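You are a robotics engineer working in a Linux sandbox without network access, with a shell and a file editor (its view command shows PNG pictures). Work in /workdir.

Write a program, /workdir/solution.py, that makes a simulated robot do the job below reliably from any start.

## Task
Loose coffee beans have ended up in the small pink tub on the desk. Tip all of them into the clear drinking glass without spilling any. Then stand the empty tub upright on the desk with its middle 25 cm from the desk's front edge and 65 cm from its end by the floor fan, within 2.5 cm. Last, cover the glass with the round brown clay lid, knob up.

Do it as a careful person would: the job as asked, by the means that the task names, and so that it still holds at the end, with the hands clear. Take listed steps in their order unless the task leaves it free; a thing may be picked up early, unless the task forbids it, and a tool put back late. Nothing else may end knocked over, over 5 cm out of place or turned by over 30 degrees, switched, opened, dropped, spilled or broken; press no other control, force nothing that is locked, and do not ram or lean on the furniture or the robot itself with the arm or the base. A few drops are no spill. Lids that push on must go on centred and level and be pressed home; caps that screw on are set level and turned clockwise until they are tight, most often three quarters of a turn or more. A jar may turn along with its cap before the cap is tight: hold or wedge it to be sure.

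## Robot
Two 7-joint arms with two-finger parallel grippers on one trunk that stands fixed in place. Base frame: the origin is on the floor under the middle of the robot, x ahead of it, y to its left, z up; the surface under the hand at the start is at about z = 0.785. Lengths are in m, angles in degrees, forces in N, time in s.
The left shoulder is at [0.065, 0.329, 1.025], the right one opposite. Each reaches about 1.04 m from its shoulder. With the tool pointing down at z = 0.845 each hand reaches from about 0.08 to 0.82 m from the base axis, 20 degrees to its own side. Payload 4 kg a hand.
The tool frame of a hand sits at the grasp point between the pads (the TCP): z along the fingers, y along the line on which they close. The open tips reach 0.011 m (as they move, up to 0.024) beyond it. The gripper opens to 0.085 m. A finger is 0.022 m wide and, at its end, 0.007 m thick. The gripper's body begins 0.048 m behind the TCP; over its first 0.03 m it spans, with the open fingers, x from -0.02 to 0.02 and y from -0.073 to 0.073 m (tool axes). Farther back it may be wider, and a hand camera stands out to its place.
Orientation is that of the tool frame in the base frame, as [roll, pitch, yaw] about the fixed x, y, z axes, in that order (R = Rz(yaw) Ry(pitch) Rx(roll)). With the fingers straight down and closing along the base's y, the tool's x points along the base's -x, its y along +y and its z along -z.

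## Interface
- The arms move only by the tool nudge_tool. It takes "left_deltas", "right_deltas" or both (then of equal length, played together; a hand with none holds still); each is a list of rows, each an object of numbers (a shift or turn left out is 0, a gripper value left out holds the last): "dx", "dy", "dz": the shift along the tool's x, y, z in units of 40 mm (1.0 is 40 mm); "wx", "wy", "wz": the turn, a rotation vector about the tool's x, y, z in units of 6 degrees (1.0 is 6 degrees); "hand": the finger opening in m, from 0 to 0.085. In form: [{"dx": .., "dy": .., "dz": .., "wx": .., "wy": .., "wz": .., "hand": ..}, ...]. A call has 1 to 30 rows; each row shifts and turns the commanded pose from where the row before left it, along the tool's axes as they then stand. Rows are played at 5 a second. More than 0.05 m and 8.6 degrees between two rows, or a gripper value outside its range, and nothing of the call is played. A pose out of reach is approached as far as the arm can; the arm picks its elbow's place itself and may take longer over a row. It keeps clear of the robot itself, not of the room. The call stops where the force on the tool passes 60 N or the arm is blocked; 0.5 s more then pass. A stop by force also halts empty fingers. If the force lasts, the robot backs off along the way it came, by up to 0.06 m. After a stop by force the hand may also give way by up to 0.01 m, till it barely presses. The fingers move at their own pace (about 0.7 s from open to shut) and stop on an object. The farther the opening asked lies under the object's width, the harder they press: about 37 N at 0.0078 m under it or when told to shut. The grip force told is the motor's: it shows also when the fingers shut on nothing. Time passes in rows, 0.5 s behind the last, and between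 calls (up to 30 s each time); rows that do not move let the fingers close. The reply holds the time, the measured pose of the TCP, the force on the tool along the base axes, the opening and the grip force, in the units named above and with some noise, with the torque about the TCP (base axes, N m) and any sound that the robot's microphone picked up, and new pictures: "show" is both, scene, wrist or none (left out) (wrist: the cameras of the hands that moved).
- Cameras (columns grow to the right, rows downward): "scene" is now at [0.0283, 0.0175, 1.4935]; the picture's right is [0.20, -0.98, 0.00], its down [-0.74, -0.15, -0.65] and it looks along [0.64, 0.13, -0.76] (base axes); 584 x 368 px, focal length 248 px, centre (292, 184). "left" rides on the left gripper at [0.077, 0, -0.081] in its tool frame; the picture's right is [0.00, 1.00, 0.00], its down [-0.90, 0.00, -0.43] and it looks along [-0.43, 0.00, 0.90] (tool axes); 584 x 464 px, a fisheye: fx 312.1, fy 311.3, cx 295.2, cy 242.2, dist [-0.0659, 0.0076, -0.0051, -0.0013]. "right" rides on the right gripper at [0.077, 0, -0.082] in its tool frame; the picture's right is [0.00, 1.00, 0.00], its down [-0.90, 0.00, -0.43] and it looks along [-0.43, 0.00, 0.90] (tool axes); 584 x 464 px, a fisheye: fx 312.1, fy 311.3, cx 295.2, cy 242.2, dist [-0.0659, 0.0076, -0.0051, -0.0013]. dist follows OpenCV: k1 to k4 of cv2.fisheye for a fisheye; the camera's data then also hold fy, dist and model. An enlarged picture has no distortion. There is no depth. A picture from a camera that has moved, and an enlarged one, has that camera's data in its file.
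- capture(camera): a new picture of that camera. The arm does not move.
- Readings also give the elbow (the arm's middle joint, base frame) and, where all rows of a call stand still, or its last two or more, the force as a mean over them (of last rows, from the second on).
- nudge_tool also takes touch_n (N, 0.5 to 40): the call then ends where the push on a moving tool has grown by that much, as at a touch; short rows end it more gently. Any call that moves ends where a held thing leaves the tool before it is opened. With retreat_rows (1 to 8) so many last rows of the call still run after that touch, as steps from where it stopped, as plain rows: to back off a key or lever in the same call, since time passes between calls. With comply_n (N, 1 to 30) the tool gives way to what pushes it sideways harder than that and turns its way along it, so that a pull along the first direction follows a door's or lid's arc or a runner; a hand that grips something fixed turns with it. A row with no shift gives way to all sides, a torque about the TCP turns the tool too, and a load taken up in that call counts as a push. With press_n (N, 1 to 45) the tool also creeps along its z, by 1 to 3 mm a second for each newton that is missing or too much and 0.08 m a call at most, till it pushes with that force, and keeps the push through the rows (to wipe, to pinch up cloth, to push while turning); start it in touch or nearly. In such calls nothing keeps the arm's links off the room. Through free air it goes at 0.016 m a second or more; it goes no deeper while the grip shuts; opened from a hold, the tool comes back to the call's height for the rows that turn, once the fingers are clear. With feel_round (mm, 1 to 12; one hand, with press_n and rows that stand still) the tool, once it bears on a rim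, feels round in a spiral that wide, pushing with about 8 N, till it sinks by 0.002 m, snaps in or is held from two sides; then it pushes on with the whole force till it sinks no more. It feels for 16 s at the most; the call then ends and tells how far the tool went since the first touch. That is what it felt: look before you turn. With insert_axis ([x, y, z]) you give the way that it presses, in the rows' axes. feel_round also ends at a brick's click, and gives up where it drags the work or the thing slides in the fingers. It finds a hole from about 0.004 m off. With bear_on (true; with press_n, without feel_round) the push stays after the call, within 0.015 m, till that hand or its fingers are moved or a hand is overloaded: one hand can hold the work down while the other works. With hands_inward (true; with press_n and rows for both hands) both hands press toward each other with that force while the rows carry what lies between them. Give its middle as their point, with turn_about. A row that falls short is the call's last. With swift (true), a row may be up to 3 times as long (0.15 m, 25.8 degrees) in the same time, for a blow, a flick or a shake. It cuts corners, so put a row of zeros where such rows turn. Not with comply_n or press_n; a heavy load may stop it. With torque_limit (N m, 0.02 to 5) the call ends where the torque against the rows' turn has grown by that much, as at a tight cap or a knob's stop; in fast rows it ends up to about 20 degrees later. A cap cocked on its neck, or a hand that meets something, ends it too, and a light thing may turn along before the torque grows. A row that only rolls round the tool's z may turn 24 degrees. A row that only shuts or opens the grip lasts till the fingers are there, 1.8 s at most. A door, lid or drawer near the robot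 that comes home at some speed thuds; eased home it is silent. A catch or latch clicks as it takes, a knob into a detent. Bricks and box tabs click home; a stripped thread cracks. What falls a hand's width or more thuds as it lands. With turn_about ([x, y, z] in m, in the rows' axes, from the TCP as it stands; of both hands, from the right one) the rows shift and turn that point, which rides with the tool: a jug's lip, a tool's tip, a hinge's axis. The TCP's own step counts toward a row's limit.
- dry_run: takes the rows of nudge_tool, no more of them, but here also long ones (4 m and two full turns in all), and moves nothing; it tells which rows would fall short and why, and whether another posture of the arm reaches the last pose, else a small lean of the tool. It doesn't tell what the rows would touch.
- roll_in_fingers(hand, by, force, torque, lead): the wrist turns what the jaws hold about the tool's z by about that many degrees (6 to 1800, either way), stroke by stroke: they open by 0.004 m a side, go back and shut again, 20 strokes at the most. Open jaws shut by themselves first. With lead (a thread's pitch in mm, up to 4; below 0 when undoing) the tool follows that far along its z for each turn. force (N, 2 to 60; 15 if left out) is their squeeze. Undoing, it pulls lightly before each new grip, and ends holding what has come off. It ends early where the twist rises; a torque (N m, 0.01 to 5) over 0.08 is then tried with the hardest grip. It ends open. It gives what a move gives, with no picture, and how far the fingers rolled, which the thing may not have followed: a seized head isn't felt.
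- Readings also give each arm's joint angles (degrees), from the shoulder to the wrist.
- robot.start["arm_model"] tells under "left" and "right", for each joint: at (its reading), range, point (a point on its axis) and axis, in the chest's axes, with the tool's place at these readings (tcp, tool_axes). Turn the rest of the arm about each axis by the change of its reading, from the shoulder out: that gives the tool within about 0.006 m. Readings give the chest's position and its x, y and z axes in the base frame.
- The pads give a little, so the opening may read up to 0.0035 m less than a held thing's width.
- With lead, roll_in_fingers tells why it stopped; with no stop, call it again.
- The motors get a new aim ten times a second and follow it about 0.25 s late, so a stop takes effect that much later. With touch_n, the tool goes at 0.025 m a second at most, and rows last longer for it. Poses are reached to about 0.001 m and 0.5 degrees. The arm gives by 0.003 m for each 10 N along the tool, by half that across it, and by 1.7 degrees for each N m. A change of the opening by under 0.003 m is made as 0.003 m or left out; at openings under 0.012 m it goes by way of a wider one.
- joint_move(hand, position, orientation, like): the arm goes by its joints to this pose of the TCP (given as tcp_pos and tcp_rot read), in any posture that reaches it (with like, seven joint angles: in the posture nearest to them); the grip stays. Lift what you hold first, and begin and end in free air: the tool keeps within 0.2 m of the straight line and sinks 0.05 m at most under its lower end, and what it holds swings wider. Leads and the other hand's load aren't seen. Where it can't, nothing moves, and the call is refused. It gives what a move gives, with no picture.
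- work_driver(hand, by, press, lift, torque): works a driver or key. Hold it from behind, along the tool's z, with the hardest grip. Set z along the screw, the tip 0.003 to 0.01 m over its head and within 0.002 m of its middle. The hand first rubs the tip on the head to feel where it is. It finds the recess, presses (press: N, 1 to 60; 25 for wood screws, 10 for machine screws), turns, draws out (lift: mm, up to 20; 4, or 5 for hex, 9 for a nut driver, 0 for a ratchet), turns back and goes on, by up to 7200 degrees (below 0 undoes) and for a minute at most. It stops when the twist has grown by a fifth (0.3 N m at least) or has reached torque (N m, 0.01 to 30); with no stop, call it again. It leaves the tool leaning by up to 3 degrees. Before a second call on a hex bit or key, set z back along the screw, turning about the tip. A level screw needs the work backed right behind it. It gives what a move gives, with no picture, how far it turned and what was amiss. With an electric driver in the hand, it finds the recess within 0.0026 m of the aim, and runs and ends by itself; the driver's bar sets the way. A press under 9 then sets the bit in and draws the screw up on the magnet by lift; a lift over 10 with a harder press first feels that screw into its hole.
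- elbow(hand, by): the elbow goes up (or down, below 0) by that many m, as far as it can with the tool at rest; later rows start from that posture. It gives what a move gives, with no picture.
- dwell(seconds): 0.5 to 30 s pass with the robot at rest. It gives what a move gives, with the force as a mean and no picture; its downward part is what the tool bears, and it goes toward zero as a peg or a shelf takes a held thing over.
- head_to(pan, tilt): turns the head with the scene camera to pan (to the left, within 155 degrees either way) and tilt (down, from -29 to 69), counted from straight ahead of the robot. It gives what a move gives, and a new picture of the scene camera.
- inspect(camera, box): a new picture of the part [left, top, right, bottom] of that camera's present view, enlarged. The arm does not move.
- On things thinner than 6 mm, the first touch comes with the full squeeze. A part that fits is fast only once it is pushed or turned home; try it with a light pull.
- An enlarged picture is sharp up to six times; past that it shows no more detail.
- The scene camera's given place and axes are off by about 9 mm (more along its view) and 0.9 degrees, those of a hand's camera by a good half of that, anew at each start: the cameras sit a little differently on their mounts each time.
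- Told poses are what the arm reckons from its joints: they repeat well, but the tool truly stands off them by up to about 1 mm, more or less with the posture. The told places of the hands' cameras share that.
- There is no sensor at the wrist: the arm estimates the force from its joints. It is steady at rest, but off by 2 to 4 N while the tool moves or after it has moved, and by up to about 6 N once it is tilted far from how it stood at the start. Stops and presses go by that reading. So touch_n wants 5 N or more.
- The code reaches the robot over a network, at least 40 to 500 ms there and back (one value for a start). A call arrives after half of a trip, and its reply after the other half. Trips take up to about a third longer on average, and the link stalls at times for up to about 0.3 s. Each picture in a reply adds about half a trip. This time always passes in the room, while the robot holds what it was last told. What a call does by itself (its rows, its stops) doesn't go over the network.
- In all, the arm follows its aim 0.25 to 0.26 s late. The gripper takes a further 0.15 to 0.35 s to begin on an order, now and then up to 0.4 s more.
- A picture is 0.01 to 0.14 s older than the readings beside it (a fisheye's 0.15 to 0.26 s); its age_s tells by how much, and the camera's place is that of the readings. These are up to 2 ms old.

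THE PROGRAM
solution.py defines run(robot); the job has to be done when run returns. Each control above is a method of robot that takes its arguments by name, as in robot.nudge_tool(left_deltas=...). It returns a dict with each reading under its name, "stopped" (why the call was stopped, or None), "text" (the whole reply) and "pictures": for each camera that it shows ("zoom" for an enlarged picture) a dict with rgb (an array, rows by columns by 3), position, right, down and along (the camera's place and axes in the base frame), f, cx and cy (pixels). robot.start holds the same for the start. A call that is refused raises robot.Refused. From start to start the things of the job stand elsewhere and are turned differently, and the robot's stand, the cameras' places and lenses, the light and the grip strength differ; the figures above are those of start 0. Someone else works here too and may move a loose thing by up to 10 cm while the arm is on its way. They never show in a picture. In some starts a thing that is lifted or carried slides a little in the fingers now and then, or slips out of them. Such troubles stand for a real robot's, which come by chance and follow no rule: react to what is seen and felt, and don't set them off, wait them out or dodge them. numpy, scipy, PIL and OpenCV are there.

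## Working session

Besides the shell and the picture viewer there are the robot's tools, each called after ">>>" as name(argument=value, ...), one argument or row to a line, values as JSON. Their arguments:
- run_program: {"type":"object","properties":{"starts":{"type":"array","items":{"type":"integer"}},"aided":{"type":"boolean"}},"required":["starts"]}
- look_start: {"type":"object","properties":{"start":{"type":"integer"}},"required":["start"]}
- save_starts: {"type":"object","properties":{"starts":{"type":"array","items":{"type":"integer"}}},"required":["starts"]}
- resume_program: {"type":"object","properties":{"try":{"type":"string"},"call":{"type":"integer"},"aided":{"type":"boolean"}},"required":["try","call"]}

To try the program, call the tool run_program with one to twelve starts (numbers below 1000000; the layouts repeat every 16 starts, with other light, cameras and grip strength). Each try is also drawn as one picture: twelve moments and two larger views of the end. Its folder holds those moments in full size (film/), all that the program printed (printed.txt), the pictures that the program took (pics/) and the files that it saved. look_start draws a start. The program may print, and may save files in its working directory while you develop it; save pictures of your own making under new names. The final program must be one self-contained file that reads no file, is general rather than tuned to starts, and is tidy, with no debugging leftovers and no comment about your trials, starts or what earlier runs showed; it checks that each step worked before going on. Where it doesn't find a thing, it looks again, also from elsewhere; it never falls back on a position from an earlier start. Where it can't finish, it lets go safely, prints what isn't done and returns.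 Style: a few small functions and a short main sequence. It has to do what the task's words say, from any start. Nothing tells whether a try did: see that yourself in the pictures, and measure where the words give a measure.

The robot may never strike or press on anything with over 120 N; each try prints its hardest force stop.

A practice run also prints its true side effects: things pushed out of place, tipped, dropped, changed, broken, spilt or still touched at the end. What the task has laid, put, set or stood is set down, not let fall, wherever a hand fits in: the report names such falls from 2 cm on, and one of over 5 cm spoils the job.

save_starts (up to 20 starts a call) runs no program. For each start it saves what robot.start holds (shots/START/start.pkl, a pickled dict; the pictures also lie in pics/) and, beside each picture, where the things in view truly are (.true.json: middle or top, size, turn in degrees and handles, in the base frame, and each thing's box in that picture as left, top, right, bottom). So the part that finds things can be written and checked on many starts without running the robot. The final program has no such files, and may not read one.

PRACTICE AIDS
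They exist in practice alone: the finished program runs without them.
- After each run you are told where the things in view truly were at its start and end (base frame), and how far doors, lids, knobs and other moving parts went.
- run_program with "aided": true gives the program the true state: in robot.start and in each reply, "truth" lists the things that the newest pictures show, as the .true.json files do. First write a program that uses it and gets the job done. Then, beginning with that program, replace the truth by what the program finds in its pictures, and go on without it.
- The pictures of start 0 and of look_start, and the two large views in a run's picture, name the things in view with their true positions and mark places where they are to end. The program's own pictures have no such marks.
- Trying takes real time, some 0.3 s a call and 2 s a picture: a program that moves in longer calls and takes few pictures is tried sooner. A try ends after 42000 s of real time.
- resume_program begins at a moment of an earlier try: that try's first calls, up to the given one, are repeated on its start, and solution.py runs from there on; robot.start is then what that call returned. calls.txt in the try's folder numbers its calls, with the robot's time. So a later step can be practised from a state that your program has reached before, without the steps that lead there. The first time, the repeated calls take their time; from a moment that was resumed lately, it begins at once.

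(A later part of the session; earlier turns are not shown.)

View /workdir/pics/m_left0.png

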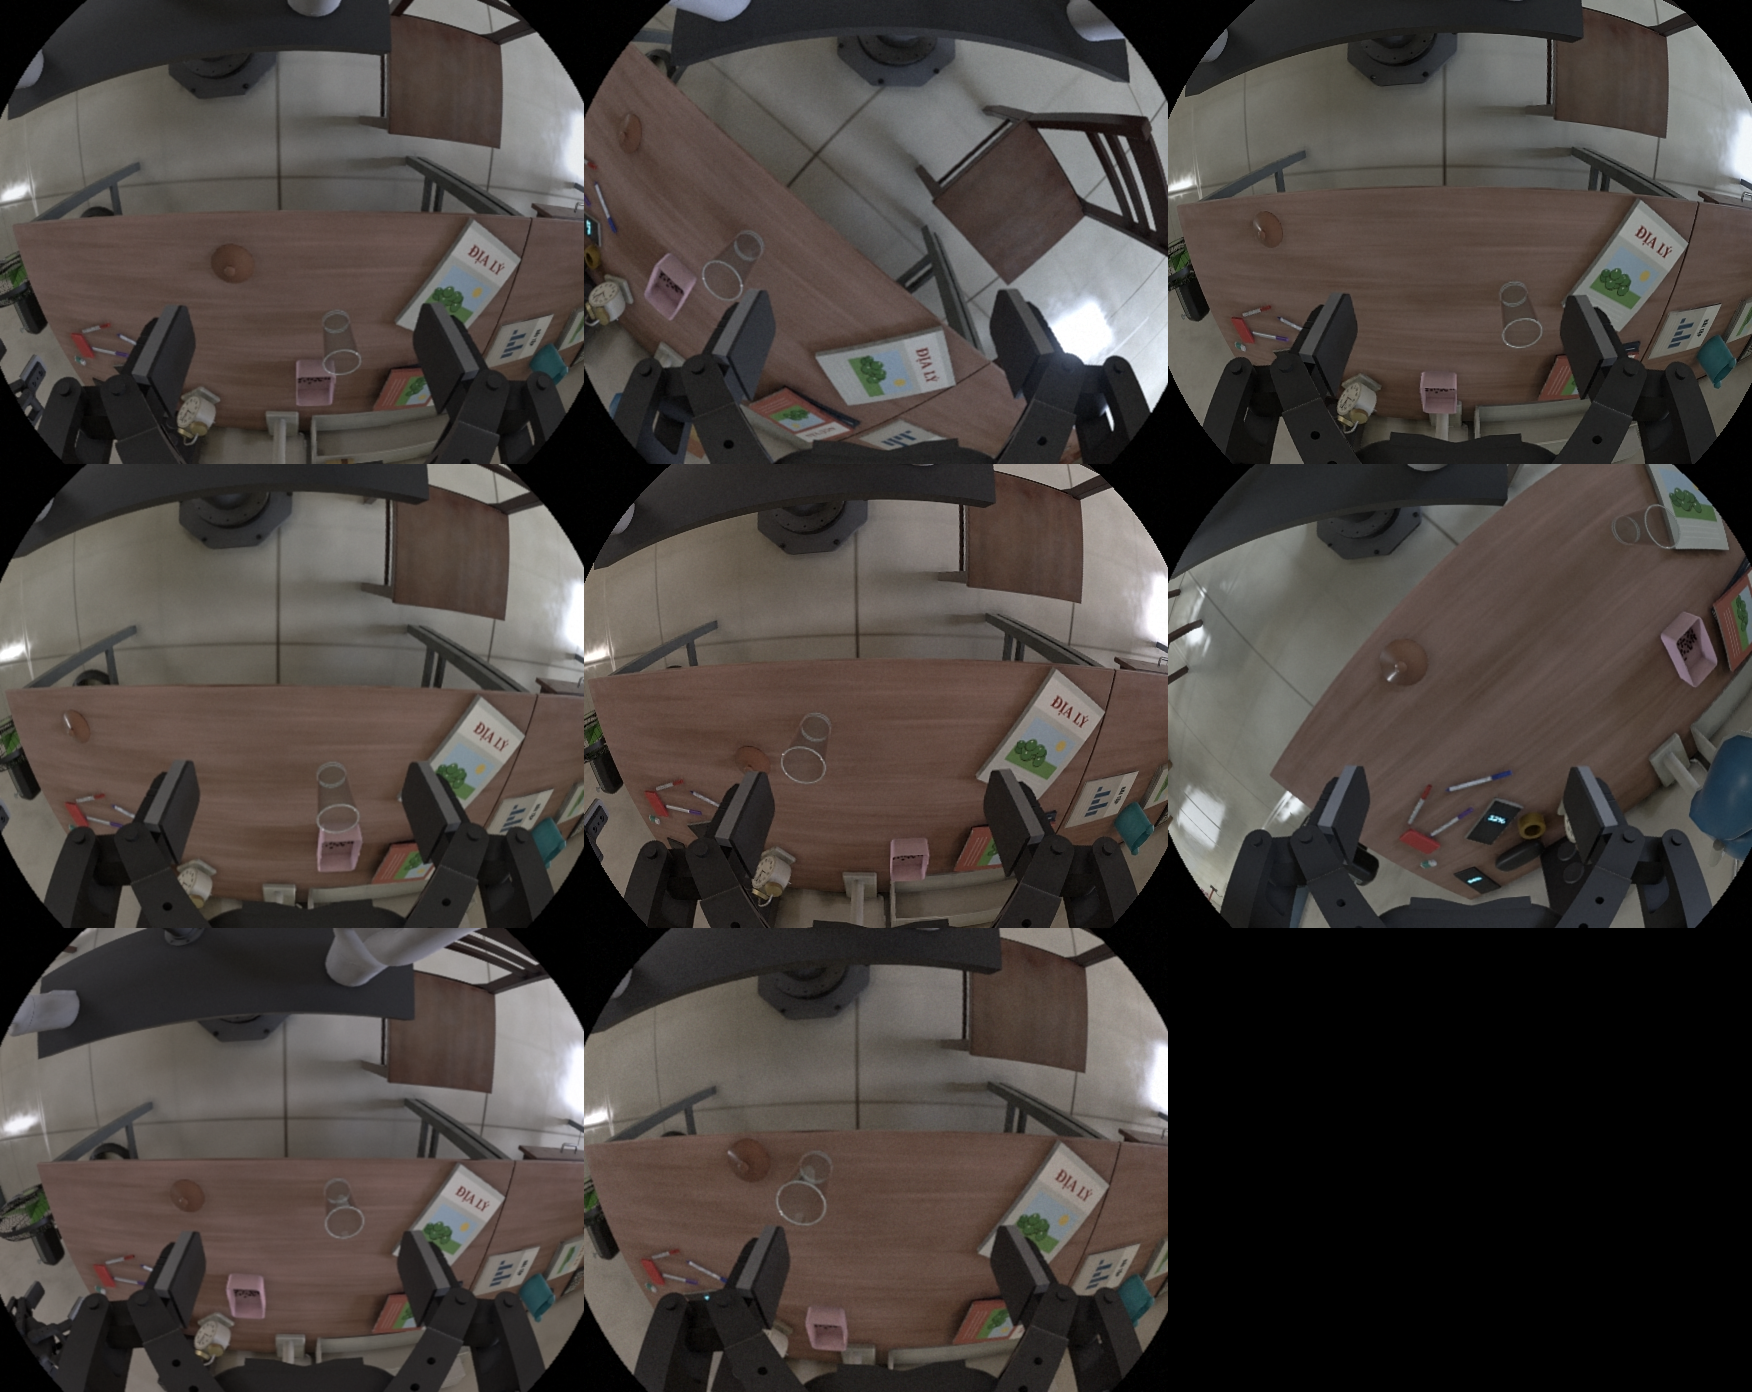

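```bash
cd /workdir; cat > solution.py <<'E'
import numpy as np
from scipy.spatial.transform import Rotation as Rot
def run(robot):
    s=robot.start
    print(s.get('truth'))
    tr={t['name']:t for t in s['truth']}
    def go(h,p,rpy):
        r=robot.joint_move(hand=h,position=list(map(float,p)),orientation=list(map(float,rpy)))
        print(r['text'])
        return r
    robot.inspect(camera='scene',box=[200,100,330,220])
    go('right',[0.35,-0.35,1.15],[180,0,180])
    t=tr['clip tub']['centre']; g=tr['drinking glass']['centre']; l=tr['teapot lid']['centre']
    go('left',[t[0]-0.06,t[1],1.0],[180,0,180])
    robot.capture(camera='left')
    robot.inspect(camera='left',box=[200,150,400,350])
    go('left',[g[0]-0.03,g[1],1.0],[180,0,180])
    robot.capture(camera='left')
    robot.inspect(camera='left',box=[200,150,400,350])
    go('left',[l[0],l[1],0.92],[180,0,180])
    robot.capture(camera='left')
    robot.inspect(camera='left',box=[200,150,400,350])
    go('left',[l[0]-0.12,l[1],0.86],[180,-50,180])
    r=robot.capture(camera='left')
    print(r['text'])
    r=robot.inspect(camera='left',box=[200,150,400,350])
    print(r['text'],{k:v for k,v in r['pictures']['zoom'].items() if k!='rgb'})
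    robot.capture(camera='scene')
E
```

```text
(no output)
```

>>> run_program(
  starts=[0],
  aided=true,
)

```text
start 0: the program crashed; ended at 4 s after 3 calls; force stops 0; side effects: none; picture: runs/002_start0/film.png
truly, at the start (base frame, m): clip tub middle [0.857, 0.339, 0.812], turned 0.0 degrees; drinking glass middle [0.681, 0.377, 0.845], turned -8.0 degrees; near desk middle [0.802, 0.175, 0.392], turned 0.0 degrees; teapot lid middle [0.548, 0.182, 0.8], turned -110.0 degrees
truly, at the end (base frame, m): clip tub middle [0.857, 0.339, 0.812], turned 0.0 degrees; drinking glass middle [0.681, 0.377, 0.845], turned -8.0 degrees; near desk middle [0.802, 0.175, 0.392], turned 0.0 degrees; teapot lid middle [0.548, 0.182, 0.8], turned -110.0 degrees
[{'name': 'clip tub', 'centre': [0.857, 0.339, 0.812], 'size': [0.12, 0.085, 0.055], 'yaw': 0.0, 'tilt': 0, 'foot_top_z': [0.785, 0.84]}, {'name': 'drinking glass', 'centre': [0.681, 0.377, 0.845], 'size': [0.068, 0.065, 0.12], 'yaw': -8.0, 'tilt': 0, 'foot_top_z': [0.785, 0.905]}, {'name': 'near desk', 'centre': [0.802, 0.175, 0.392], 'size': [0.705, 1.27, 0.785], 'yaw': 0.0, 'tilt': 0, 'foot_top_z': [0.0, 0.785]}, {'name': 'teapot lid', 'centre': [0.548, 0.182, 0.8], 'size': [0.082, 0.082, 0.03], 'yaw': -110.0, 'tilt': 0, 'foot_top_z': [0.785, 0.815]}]
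t: 4.1
left_tcp_pos: [0.3463, 0.3025, 1.1945]
left_tcp_rot: [180.0, 0.1, -179.9]
left_ft_force: [-0.2, 0.3, -0.4]
left_torque: [0.06, -0.19, 0.22]
left_gripper_width: 0.0851
left_grasp_force: 0.0
left_joint angles: [98.4, -19.8, 63.9, 83.6, 18.4, 104.6, 148.8]
left_elbow: [0.0889, 0.4651, 1.4229]
right_tcp_pos: [0.3506, -0.3502, 1.1495]
right_tcp_rot: [179.8, 0.2, 180.0]
right_ft_force: [-0.6, 2.6, 0.6]
right_torque: [-0.34, 0.15, 0.09]
right_gripper_width: 0.0851
right_grasp_force: 0.0
right_joint angles: [101.2, -31.9, 60.9, 92.0, 28.2, 102.8, 142.6]
right_elbow: [0.1108, -0.542, 1.385]
chest position: [0.0, -0.0, 1.0249]
chest axes: [[1.0, 0.0, 0.0], [0.0, 1.0, 0.0], [0.0, 0.0, 1.0]]
head pan, tilt: [11.7, 49.1]
Traceback (most recent call last):
  File "solution.py", line 14, in run
    go('left',[t[0]-0.06,t[1],1.0],[180,0,180])
    ~~^^^^^^^^^^^^^^^^^^^^^^^^^^^^^^^^^^^^^^^^^
  File "solution.py", line 8, in go
    r=robot.joint_move(hand=h,position=list(map(float,p)),orientation=list(map(float,rpy)))
Refused: it found no way there; nothing moved
```

```bash
cd /workdir; mkdir -p dev; cat > dev/kin.py <<'E'
import numpy as np
from scipy.spatial.transform import Rotation as Rot
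def rot(axis,deg): return Rot.from_rotvec(np.radians(deg)*np.asarray(axis,float)/np.linalg.norm(axis)).as_matrix()
class Arm:
    def __init__(s,start,hand):
        m=start['arm_model'][hand]
        c=np.array(start['chest position']); A=np.array(start['chest axes']).T
        s.at=np.radians(m['at']); s.lim=np.radians(m['range'])
        s.pt=np.array(m['point'])@A.T+c; s.ax=np.array(m['axis'])@A.T; s.ax/=np.linalg.norm(s.ax,axis=1)[:,None]
        s.tcp=A@m['tcp']+c; s.R=A@np.array(m['tool_axes']).T
        s.K=[np.array([[0,-a[2],a[1]],[a[2],0,-a[0]],[-a[1],a[0],0]]) for a in s.ax]
    def fk(s,q):
        R=np.eye(3); t=np.zeros(3); P=[];X=[]
        for i in range(7):
            P.append(R@s.pt[i]+t); X.append(R@s.ax[i])
            d=q[i]-s.at[i]; Q=np.eye(3)+np.sin(d)*s.K[i]+(1-np.cos(d))*s.K[i]@s.K[i]
            t=t+R@(s.pt[i]-Q@s.pt[i]); R=R@Q
        return R@s.tcp+t,R@s.R,np.array(P),np.array(X)
    def ik(s,p,R,q,n=100):
        q=np.array(q,float)
        for _ in range(n):
            a,B,P,X=s.fk(q)
            e=np.r_[p-a,0.3*Rot.from_matrix(R@B.T).as_rotvec()]
            if np.linalg.norm(e)<5e-4: return q,True
            J=np.r_[np.cross(X,a-P).T,0.3*X.T]
            dq=J.T@np.linalg.solve(J@J.T+1e-3*np.eye(6),e)
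            q=np.clip(q+dq*min(1,0.3/np.abs(dq).max()),s.lim[:,0]+.03,s.lim[:,1]-.03)
        return q,False
def aim(heading,tilt,roll=0):
    "tool tilted from straight down toward heading; camera on the upper side"
    return rot([0,0,1],heading)@rot([0,1,0],-tilt)@np.diag([1.,-1,-1])@rot([0,0,1],roll)
def rpy(R): return Rot.from_matrix(R).as_euler('xyz',degrees=True)
E
python3 -c "
import sys,pickle; sys.path.insert(0,'dev')
from kin import *
s=pickle.load(open('shots/0/start.pkl','rb'))
for h in ['left','right']:
  a=Arm(s,h)
  print(np.round(a.fk(a.at)[0],4), np.round(np.linalg.norm(np.diff(a.pt,axis=0),axis=1),3))
  p,R,P,X=a.fk(np.zeros(7)); print(np.round(P,3),np.round(X,2),np.round(p,3),np.round(R,2))
a=Arm(s,'right'); p,R,P,X=a.fk(np.radians([101.2, -31.9, 60.9, 92.0, 28.2, 102.8, 142.6])); print(p,rpy(R))
a=Arm(s,'left')
for x in [.75,.8,.85,.9,.95]:
  for t in [0,15,30,45,60]:
    q,ok=a.ik(np.array([x,.2,.825]),aim(0,t),np.radians([0,45,0,60,0,45,0])*1.0)
    print(x,t,ok,np.round(np.degrees(q)))
"
```

```text
[0.346  0.3026 1.1947] [0.129 0.21  0.21  0.208 0.106 0.167]
[[0.06  0.33  0.896]
 [0.06  0.335 1.025]
 [0.06  0.342 1.235]
 [0.06  0.335 1.446]
 [0.06  0.329 1.654]
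 [0.06  0.329 1.76 ]
 [0.06  0.329 1.927]] [[ 0.  0. -1.]
 [-0.  1.  0.]
 [-0.  0.  1.]
 [-0.  1.  0.]
 [-0.  0.  1.]
 [-0.  1. -0.]
 [-0.  0.  1.]] [0.06  0.329 2.069] [[-1.  0. -0.]
 [-0. -1.  0.]
 [-0.  0.  1.]]
[0.4596 0.0019 1.1563] [0.129 0.211 0.21  0.208 0.106 0.168]
[[ 0.06  -0.33   0.896]
 [ 0.06  -0.335  1.025]
 [ 0.06  -0.342  1.235]
 [ 0.06  -0.335  1.446]
 [ 0.06  -0.329  1.654]
 [ 0.06  -0.329  1.76 ]
 [ 0.06  -0.329  1.928]] [[ 0.  0.  1.]
 [-0.  1.  0.]
 [-0.  0. -1.]
 [-0.  1.  0.]
 [-0.  0. -1.]
 [ 0.  1.  0.]
 [-0.  0. -1.]] [ 0.06  -0.329  2.07 ] [[-1. -0.  0.]
 [ 0. -1. -0.]
 [ 0. -0.  1.]]
[ 0.35059113 -0.34972454  1.14992867] [ 179.72495788    0.20856768 -179.90287916]
0.75 0 True [ 11.  68.   1.  30.  -1.  82. -10.]
0.75 15 True [ 13.  55.   3.  63.   1.  48. -12.]
0.75 30 True [ 18.  49.   8.  83.   3.  19. -17.]
0.75 45 True [ 27.  49.  18.  98.  -2.  -9. -18.]
0.75 60 True [ 30.  55.  20. 108. -12. -37. -14.]
0.8 0 False [ 10.  82.  13.   4. -13.  98. -10.]
0.8 15 True [ 12.  62.   3.  45.   1.  58. -11.]
0.8 30 True [ 16.  54.   7.  71.   3.  26. -15.]
0.8 45 True [ 23.  53.  16.  88.  -0.  -3. -18.]
0.8 60 True [ 28.  57.  21.  98. -10. -30. -14.]
0.85 0 False [  7.  85.  32.   4. -33.  99. -14.]
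0.85 15 True [ 11.  75.   3.  16.  -0.  74. -10.]
0.85 30 True [ 14.  60.   5.  56.   2.  34. -14.]
0.85 45 True [ 20.  57.  14.  76.   1.   4. -18.]
0.85 60 True [ 26.  61.  21.  87.  -9. -23. -16.]
0.9 0 False [  5.  88.  32.   4. -34. 102. -18.]
0.9 15 False [  9.  85.  22.   4. -20.  83. -11.]
0.9 30 True [ 12.  69.   5.  36.   2.  46. -12.]
0.9 45 True [ 17.  63.  12.  62.   2.  12. -17.]
0.9 60 True [ 24.  65.  21.  75.  -7. -16. -17.]
0.95 0 False [  3.  91.  31.   4. -34. 107. -23.]
0.95 15 False [  6.  87.  35.   4. -32.  83. -15.]
0.95 30 False [ 10.  85.  12.   4.  -7.  65. -11.]
0.95 45 True [ 14.  70.  10.  44.   2.  22. -16.]
0.95 60 True [ 21.  70.  21.  61.  -6.  -7. -18.]
```

```bash
cd /workdir; cat dev/kin.py > solution.py; cat >> solution.py <<'E'
import pickle
def run(robot):
    s=robot.start
    tr={t['name']:t for t in s['truth']}
    arms={h:Arm(s,h) for h in ['left','right']}
    log=[]
    def go(h,p,R):
        q,ok=arms[h].ik(np.array(p),R,np.radians([0,45,0,60,0,45,0]))
        print(ok,np.degrees(q).round())
        r=robot.joint_move(hand=h,position=list(map(float,p)),orientation=list(map(float,rpy(R))),like=np.degrees(q).tolist())
        print(r['t'],r['stopped'],r[h+'_tcp_pos'],r[h+'_joint angles'])
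        return r
    def cap(c,box=None):
        r=robot.capture(camera=c); log.append(r)
        if box: r=robot.inspect(camera=c,box=box); log.append(r)
    robot.joint_move(hand='right',position=[0.35,-0.35,1.15],orientation=[180,0,180])
    t=tr['clip tub']['centre']; g=tr['drinking glass']['centre']; l=tr['teapot lid']['centre']
    go('left',[.5,.25,1.15],aim(0,30)); cap('left'); cap('scene',[200,100,330,220])
    go('left',[t[0]-0.06,t[1],0.97],aim(0,35)); cap('left',[200,130,400,330])
    go('left',[g[0]-0.02,g[1],1.0],aim(0,25)); cap('left',[200,150,400,350])
    go('left',[l[0],l[1],0.98],aim(0,25))
    go('left',[l[0],l[1],0.87],aim(0,25)); cap('left',[200,150,400,350])
    go('left',[l[0]-0.12,l[1],0.86],aim(0,85)); cap('left',[200,150,400,350])
    go('left',[l[0]-0.05,l[1],1.05],aim(0,85)); cap('left')
    go('right',[0.65,-0.1,1.0],aim(70,80)); cap('right')
    print(log[-1]['text'])
    print(log[2]['text'],{k:v for k,v in log[2]['pictures']['zoom'].items() if k!='rgb'})
    pickle.dump(log,open('log.pkl','wb'))
E
```

```text
(no output)
```

>>> run_program(
  starts=[0],
  aided=true,
)

```text
start 0: the program crashed; ended at 26 s after 16 calls; force stops 1, the hardest at 65 N; side effects: none; picture: runs/003_start0/film.png
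truly, at the start (base frame, m): clip tub middle [0.857, 0.339, 0.812], turned 0.0 degrees; drinking glass middle [0.681, 0.377, 0.845], turned -8.0 degrees; near desk middle [0.802, 0.175, 0.392], turned 0.0 degrees; teapot lid middle [0.548, 0.182, 0.8], turned -110.0 degrees
truly, at the end (base frame, m): clip tub middle [0.857, 0.339, 0.812], turned 0.0 degrees; drinking glass middle [0.681, 0.377, 0.845], turned -8.0 degrees; near desk middle [0.802, 0.175, 0.392], turned 0.0 degrees; teapot lid middle [0.548, 0.182, 0.8], turned -110.0 degrees; ballpoint pen middle [0.785, -0.09, 0.79], turned 65.0 degrees; study lamp shade middle [0.84, 0.248, 1.136], turned to -70.0 degrees (shut -70.0, open 10.0)
truly, parts that move: study lamp shade turns from -70 (shut) to 10 (open) degrees: -70 at the start, -70 to -70 on the way, -70 at the end; clock winding key turns from 0 (shut) to 360 (open) degrees: -0 at the start, -0 to -0 on the way, -0 at the end
True [ 15.  -2.  -1.  97.   9.  56. -18.]
13.0 None [0.4999, 0.2503, 1.1502] [23.3, -2.5, 7.4, 97.5, 10.1, 56.4, -19.1]
True [-1. 40. -1. 73. -0. 32.  1.]
16.9 stopped (left hand): the force on the tool passed its limit at 65 N (the readings are from after the stop); the commanded pose is now the measured one [0.7522, 0.2918, 1.0441] [4.4, 27.4, 0.8, 87.4, 3.5, 21.3, -2.3]
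True [-8. 26. -3. 87. -2. 42.  6.]
19.5 None [0.6611, 0.3774, 1.0004] [-7.8, 25.9, -2.8, 87.0, -1.7, 42.2, 6.4]
True [ 29.  17.   8. 106.  11.  35. -29.]
23.1 None [0.5473, 0.1819, 0.9801] [27.7, 16.5, 6.7, 105.8, 12.6, 35.1, -30.6]
True [ 33.  28.  15. 115.   8.  15. -28.]
25.1 None [0.5479, 0.1826, 0.8704] [34.1, 27.6, 16.3, 115.1, 4.2, 14.9, -24.7]
False [  60.   85.   -8.  143.  -74. -115.  -49.]
Traceback (most recent call last):
  File "solution.py", line 55, in run
    go('left',[l[0]-0.12,l[1],0.86],aim(0,85)); cap('left',[200,150,400,350])
    ~~^^^^^^^^^^^^^^^^^^^^^^^^^^^^^^^^^^^^^^^^
  File "solution.py", line 42, in go
    r=robot.joint_move(hand=h,position=list(map(float,p)),orientation=list(map(float,rpy(R))),like=np.degrees(q).tolist())
Refused: it found no way there; nothing moved
```

View /workdir/runs/003_start0/film.png

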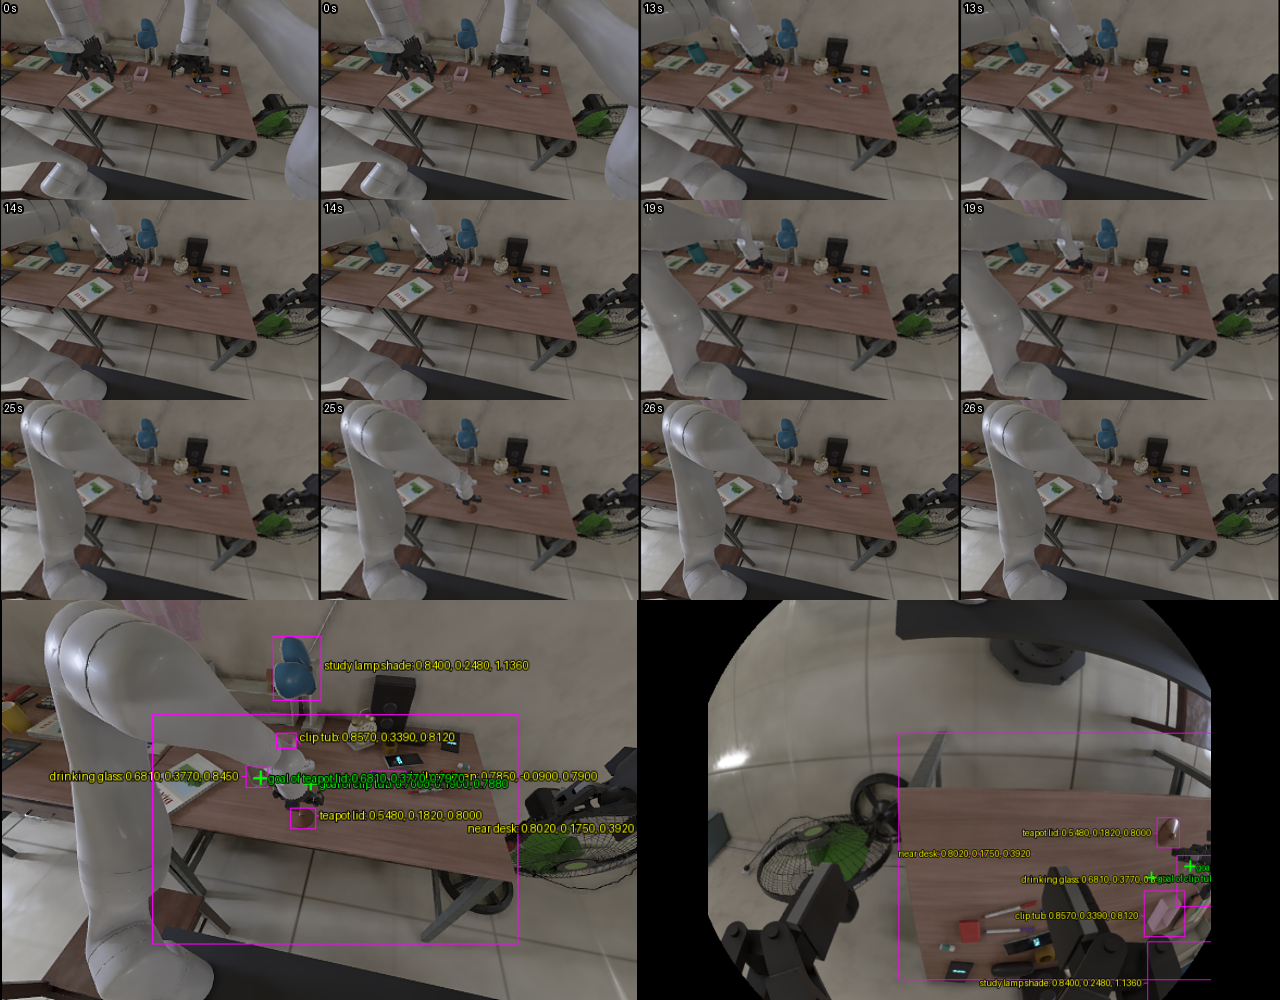

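```bash
cd /workdir; ls runs/003_start0 runs/003_start0/*/; cat runs/003_start0/calls.txt; cat > dev/mont.py <<'E'
import sys
from PIL import Image
out,cols=sys.argv[1],int(sys.argv[2]); ims=[Image.open(f).convert('RGB') for f in sys.argv[3:]]
w=max(i.width for i in ims);h=max(i.height for i in ims)
M=Image.new('RGB',(w*cols,h*((len(ims)+cols-1)//cols)))
for k,i in enumerate(ims): M.paste(i,(k%cols*w,k//cols*h))
M.save(out); print(M.size,[i.size for i in ims][:3])
E
python3 dev/mont.py pics/a.png 3 $(ls runs/003_start0/pics/*.png | grep -v 000_)
```

```text
runs/003_start0:
calls.txt
film
film.png
pics
printed.txt
solution.py

runs/003_start0/film/:
00_0s.png
01_0s.png
02_13s.png
03_13s.png
04_14s.png
05_14s.png
06_19s.png
07_19s.png
08_25s.png
09_25s.png
10_26s.png
11_26s.png

runs/003_start0/pics/:
000_left.json
000_left.png
000_right.json
000_right.png
000_scene.json
000_scene.png
004_left.json
004_left.png
005_scene.json
005_scene.png
006_zoom.json
006_zoom.png
008_left.json
008_left.png
009_zoom.json
009_zoom.png
012_left.json
012_left.png
013_zoom.json
013_zoom.png
017_left.json
017_left.png
018_zoom.json
018_zoom.png
1 3.6 s joint_move
2 13.0 s joint_move
3 13.3 s capture
4 13.7 s capture
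5 14.1 s inspect
6 16.9 s joint_move
7 17.1 s capture
8 17.6 s inspect
9 19.5 s joint_move
10 19.8 s capture
11 20.2 s inspect
12 23.1 s joint_move
13 25.1 s joint_move
14 25.4 s capture
15 25.8 s inspect
(1752, 1752) [(584, 464), (584, 368), (584, 368)]
```

View /workdir/pics/a.png

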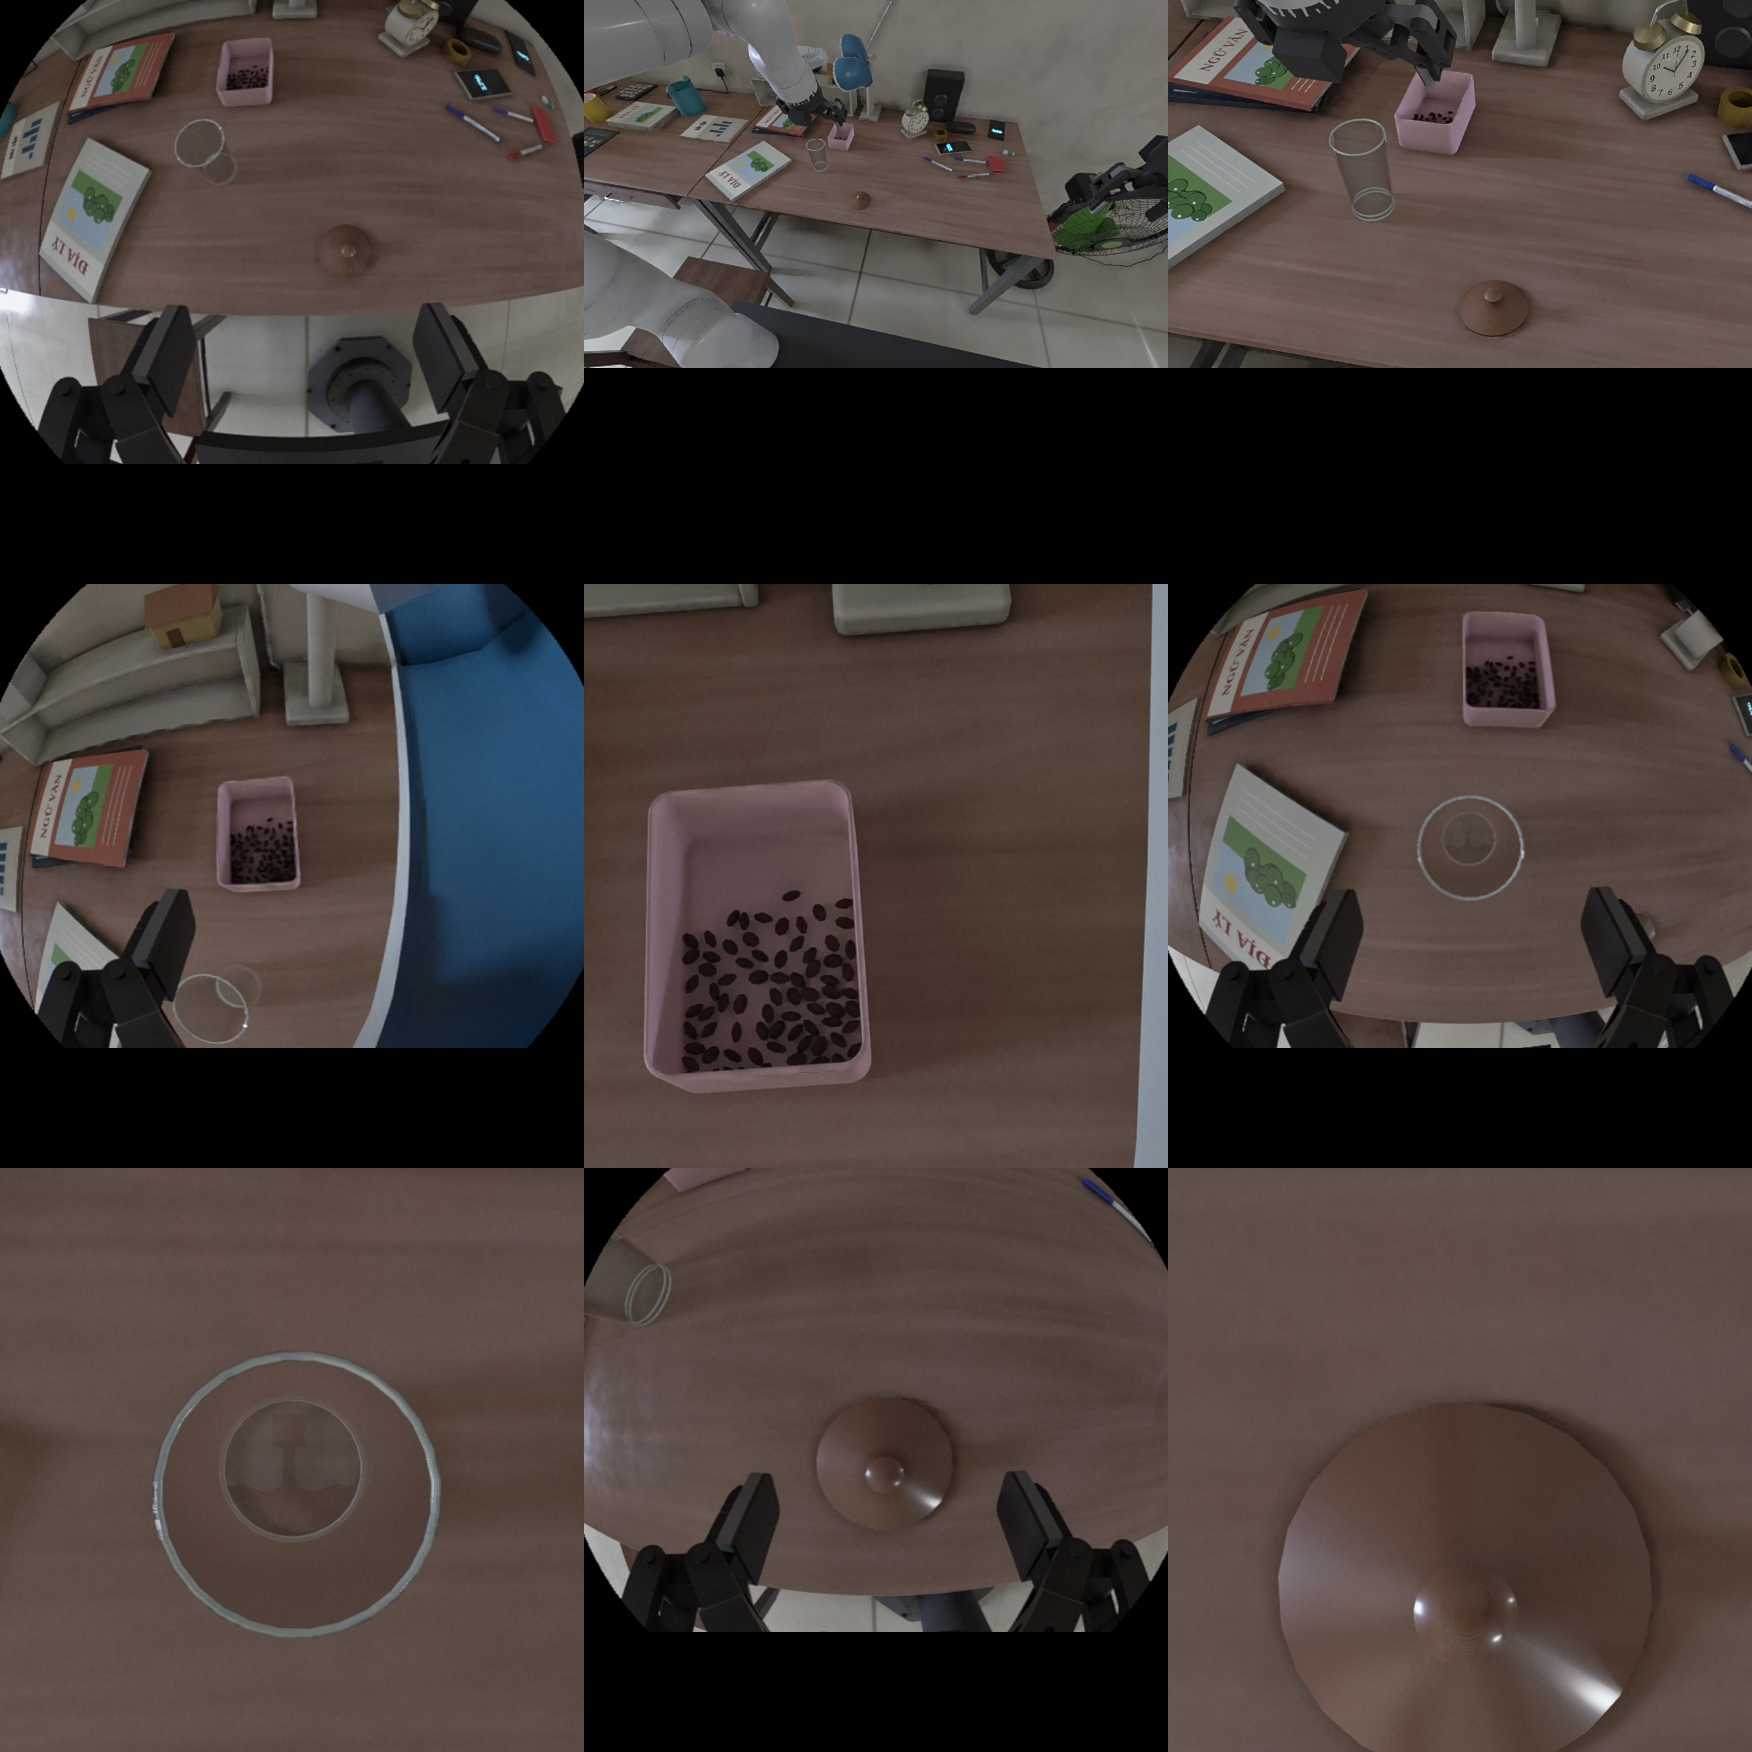

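```bash
cd /workdir; cat dev/kin.py > solution.py; cat >> solution.py <<'E'
import pickle
def run(robot):
    s=robot.start
    arms={h:Arm(s,h) for h in ['left','right']}
    log=[]
    def go(h,p,R,seed=[0,45,0,60,0,45,0]):
        q,ok=arms[h].ik(np.array(p),R,np.radians(seed))
        print(ok,np.degrees(q).round())
        try:
            r=robot.joint_move(hand=h,position=list(map(float,p)),orientation=list(map(float,rpy(R))),like=np.degrees(q).tolist())
        except robot.Refused as e:
            print(e); return
        print(r['t'],r['stopped'],r[h+'_tcp_pos'],r[h+'_joint angles'])
        return r
    def cap(c,box=None):
        r=robot.capture(camera=c); log.append(r)
        if box: r=robot.inspect(camera=c,box=box); log.append(r)
    go('right',[0.5,-0.3,1.15],aim(0,30))
    go('left',[.5,.3,1.10],aim(0,0)); 
    go('right',[0.5,-0.05,1.15],aim(80,85),[-10,45,0,90,-60,80,0]); cap('right',[130,0,450,300])
    r=robot.nudge_tool(left_deltas=[{'hand':0.0}]*6); print(r['text']); cap('right',[130,0,450,300])
    go('left',[.5,.3,1.10],aim(-90,0)); cap('right',[130,0,450,300])
    cap('left')
    robot.nudge_tool(left_deltas=[{'hand':0.03}]*6)
    go('left',[.45,.5,1.15],aim(0,30)); cap('left')
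    go('right',[0.72,-0.1,1.08],aim(70,95),[-10,45,0,90,-60,80,0]); cap('right',[150,30,420,300])
    go('right',[0.55,-0.1,1.0],aim(60,65),[-10,45,0,90,-60,80,0])
    go('right',[0.5,0.0,1.0],aim(70,65,180),[-10,45,0,90,-60,80,150])
    go('right',[0.5,0.05,0.875],aim(70,65,180),[-10,45,0,90,-60,80,150]); cap('right',[220,150,370,300])
    robot.inspect(camera='scene',box=[230,20,330,140])
    pickle.dump(log,open('log.pkl','wb'))
E
python3 - <<'E'
import sys,pickle; sys.path.insert(0,'/workdir/dev')
from kin import *
s=pickle.load(open('/workdir/shots/0/start.pkl','rb'))
a=Arm(s,'right')
for p,R,sd in [([0.5,-0.05,1.15],aim(80,85),[-10,45,0,90,-60,80,0]),([0.72,-0.1,1.08],aim(70,95),[-10,45,0,90,-60,80,0]),([0.55,-0.1,1.0],aim(60,65),[-10,45,0,90,-60,80,0]),([0.5,0.0,1.0],aim(70,65,180),[-10,45,0,90,-60,80,150]),([0.5,0.05,0.875],aim(70,65,180),[-10,45,0,90,-60,80,150])]:
    q,ok=a.ik(np.array(p),R,np.radians(sd)); print(ok,np.degrees(q).round(),a.fk(q)[2][[3,5]].round(2).tolist())
E
```

```text
True [-19.  26. -21. 112. -88.  73. 137.] [[0.23, -0.4, 1.4], [0.45, -0.35, 1.18]]
True [-18.  56. -21.  82. -92.  71. 139.] [[0.39, -0.44, 1.26], [0.61, -0.39, 1.05]]
True [-18.  29. -21. 122. -99.  45. 148.] [[0.25, -0.4, 1.4], [0.41, -0.34, 1.13]]
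True [-33.  48. -67. 121.  65. -12. 173.] [[0.31, -0.5, 1.31], [0.4, -0.26, 1.13]]
True [ 14.  47.  -7. 123.  56. -55. 173.] [[0.36, -0.26, 1.31], [0.4, -0.21, 1.01]]
```

```bash
cd /workdir; python3 - <<'E'
import sys,pickle; sys.path.insert(0,'/workdir/dev')
from kin import *
s=pickle.load(open('/workdir/shots/0/start.pkl','rb'))
a=Arm(s,'right')
for p,R,sd in [([0.5,0.0,1.0],aim(70,65,180),[-20,45,-20,100,-90,60,-40]),([0.5,0.05,0.875],aim(70,65,180),[-20,45,-20,100,-90,60,-40])]:
    q,ok=a.ik(np.array(p),R,np.radians(sd)); print(ok,np.degrees(q).round(),a.fk(q)[2][[3,5]].round(2).tolist())
E
sed -i 's/\[-10,45,0,90,-60,80,150\]/[-20,45,-20,100,-90,60,-40]/' solution.py
```

```text
True [  -7.   29.  -24.  122. -102.   42.  -30.] [[0.26, -0.36, 1.39], [0.4, -0.26, 1.13]]
True [   3.   49.  -22.  122. -127.   45.    2.] [[0.38, -0.32, 1.3], [0.4, -0.21, 1.01]]
```

>>> run_program(
  starts=[0],
  aided=true,
)

```text
start 0: the program ran to its end; ended at 62 s after 24 calls; force stops 0; side effects: none; picture: runs/004_start0/film.png
truly, at the start (base frame, m): clip tub middle [0.857, 0.339, 0.812], turned 0.0 degrees; drinking glass middle [0.681, 0.377, 0.845], turned -8.0 degrees; near desk middle [0.802, 0.175, 0.392], turned 0.0 degrees; teapot lid middle [0.548, 0.182, 0.8], turned -110.0 degrees
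truly, at the end (base frame, m): clip tub middle [0.857, 0.339, 0.812], turned 0.0 degrees; drinking glass middle [0.681, 0.377, 0.845], turned -8.0 degrees; near desk middle [0.802, 0.175, 0.392], turned 0.0 degrees; teapot lid middle [0.548, 0.182, 0.8], turned -110.0 degrees; ballpoint pen middle [0.785, -0.09, 0.79], turned 65.0 degrees; ballpoint pen middle [0.75, -0.23, 0.79], turned 110.0 degrees; school atlas middle [0.615, 0.65, 0.792], turned 62.0 degrees; ballpoint pen middle [0.832, -0.22, 0.79], turned 90.0 degrees
truly, parts that move: study lamp shade turns from -70 (shut) to 10 (open) degrees: -70 at the start, -70 to -70 on the way, -70 at the end; clock winding key turns from 0 (shut) to 360 (open) degrees: -0 at the start, -0 to -0 on the way, -0 at the end
True [ 5. -4. -1. 98.  3. 55. -7.]
8.2 None [0.5001, -0.2998, 1.1497] [11.6, -3.7, 5.2, 98.6, 4.5, 55.4, -7.8]
True [ 3. 18. -1. 75.  0. 87. -4.]
16.9 None [0.5001, 0.3002, 1.0999] [4.3, 17.7, 0.8, 75.3, -0.1, 87.2, -3.5]
True [-19.  26. -21. 112. -88.  73. 137.]
25.1 None [0.5003, -0.0497, 1.15] [-19.6, 26.4, -21.7, 112.0, -87.1, 72.6, 136.8]
t: 29.1
left_tcp_pos: [0.5, 0.3001, 1.1003]
left_tcp_rot: [-179.9, 0.1, -0.2]
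left_ft_force: [0.3, -0.7, 1.4]
left_mean force: [0.29, -0.68, 1.37]
left_torque: [0.08, 0.05, -0.06]
left_gripper_width: 0.0
left_grasp_force: 29.7
left_joint angles: [4.3, 17.6, 0.7, 75.3, -0.1, 87.1, -3.5]
left_elbow: [0.1871, 0.3259, 1.4259]
right_tcp_pos: [0.5003, -0.0497, 1.15]
right_tcp_rot: [180.0, -84.8, 80.2]
right_ft_force: [0.5, -1.2, 0.1]
right_mean force: [0.53, -1.11, 0.08]
right_torque: [-0.34, -0.12, 0.22]
right_gripper_width: 0.0851
right_grasp_force: 0.1
right_joint angles: [-19.6, 26.4, -21.7, 112.0, -87.1, 72.6, 136.7]
right_elbow: [0.2322, -0.3981, 1.4033]
left joints allow a turn about the tool's z of: [190.0, -180.0]
chest position: [0.0, -0.0, 1.0249]
chest axes: [[1.0, 0.0, 0.0], [0.0, 1.0, 0.0], [0.0, 0.0, 1.0]]
head pan, tilt: [11.7, 49.1]
True [-15.  20. -28.  75.   9.  88.  78.]
35.0 None [0.5004, 0.3001, 1.1003] [-13.4, 19.7, -25.8, 74.6, 8.5, 87.6, 78.6]
True [-35.  -3.   1.  98. -20.  61.  42.]
41.5 None [0.4499, 0.501, 1.1503] [-39.8, -2.9, -3.2, 97.7, -20.0, 62.0, 42.5]
True [-18.  56. -21.  82. -92.  71. 139.]
44.4 None [0.72, -0.1003, 1.0803] [-18.0, 55.6, -21.5, 81.5, -91.6, 71.0, 138.2]
True [-18.  29. -21. 122. -99.  45. 148.]
48.0 None [0.5497, -0.1001, 1.0] [-16.1, 28.3, -18.4, 122.1, -99.5, 46.2, 148.4]
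True [  -7.   29.  -24.  122. -102.   42.  -30.]
57.9 None [0.5001, -0.0004, 1.0003] [-7.4, 29.4, -24.1, 121.8, -102.3, 42.1, -29.5]
True [   3.   49.  -22.  122. -127.   45.    2.]
60.4 None [0.4999, 0.0496, 0.8751] [2.9, 49.4, -21.7, 122.3, -127.0, 46.0, 1.7]
```

```bash
cd /workdir; ls . runs/004_start0 runs/004_start0/pics/*.png; python3 dev/mont.py pics/a.png 3 $(ls runs/004_start0/pics/*zoom.png) $(ls runs/004_start0/pics/*left.png | tail -2) $(ls runs/004_start0/pics/*right.png | tail -2| head -1); cat $(ls runs/004_start0/pics/*zoom.json | head -1)
```

```text
runs/004_start0/pics/000_left.png
runs/004_start0/pics/000_right.png
runs/004_start0/pics/000_scene.png
runs/004_start0/pics/007_right.png
runs/004_start0/pics/008_zoom.png
runs/004_start0/pics/010_right.png
runs/004_start0/pics/011_zoom.png
runs/004_start0/pics/014_right.png
runs/004_start0/pics/015_zoom.png
runs/004_start0/pics/016_left.png
runs/004_start0/pics/020_left.png
runs/004_start0/pics/022_right.png
runs/004_start0/pics/023_zoom.png
runs/004_start0/pics/029_right.png
runs/004_start0/pics/030_zoom.png
runs/004_start0/pics/031_zoom.png

.:
dev
pics
runs
shots
solution.py
start0
tab.py

runs/004_start0:
calls.txt
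film
film.png
log.pkl
pics
printed.txt
solution.py
(1752, 1752) [(584, 584), (584, 584), (584, 584)]
{"position": [0.4875, -0.1229, 1.2337], "right": [0.9854, -0.17, -0.0016], "down": [-0.0881, -0.5023, -0.8602], "along": [0.1454, 0.8478, -0.51], "f": 343.8, "cx": 305.8, "cy": 480.0, "age_s": 0.183}
```

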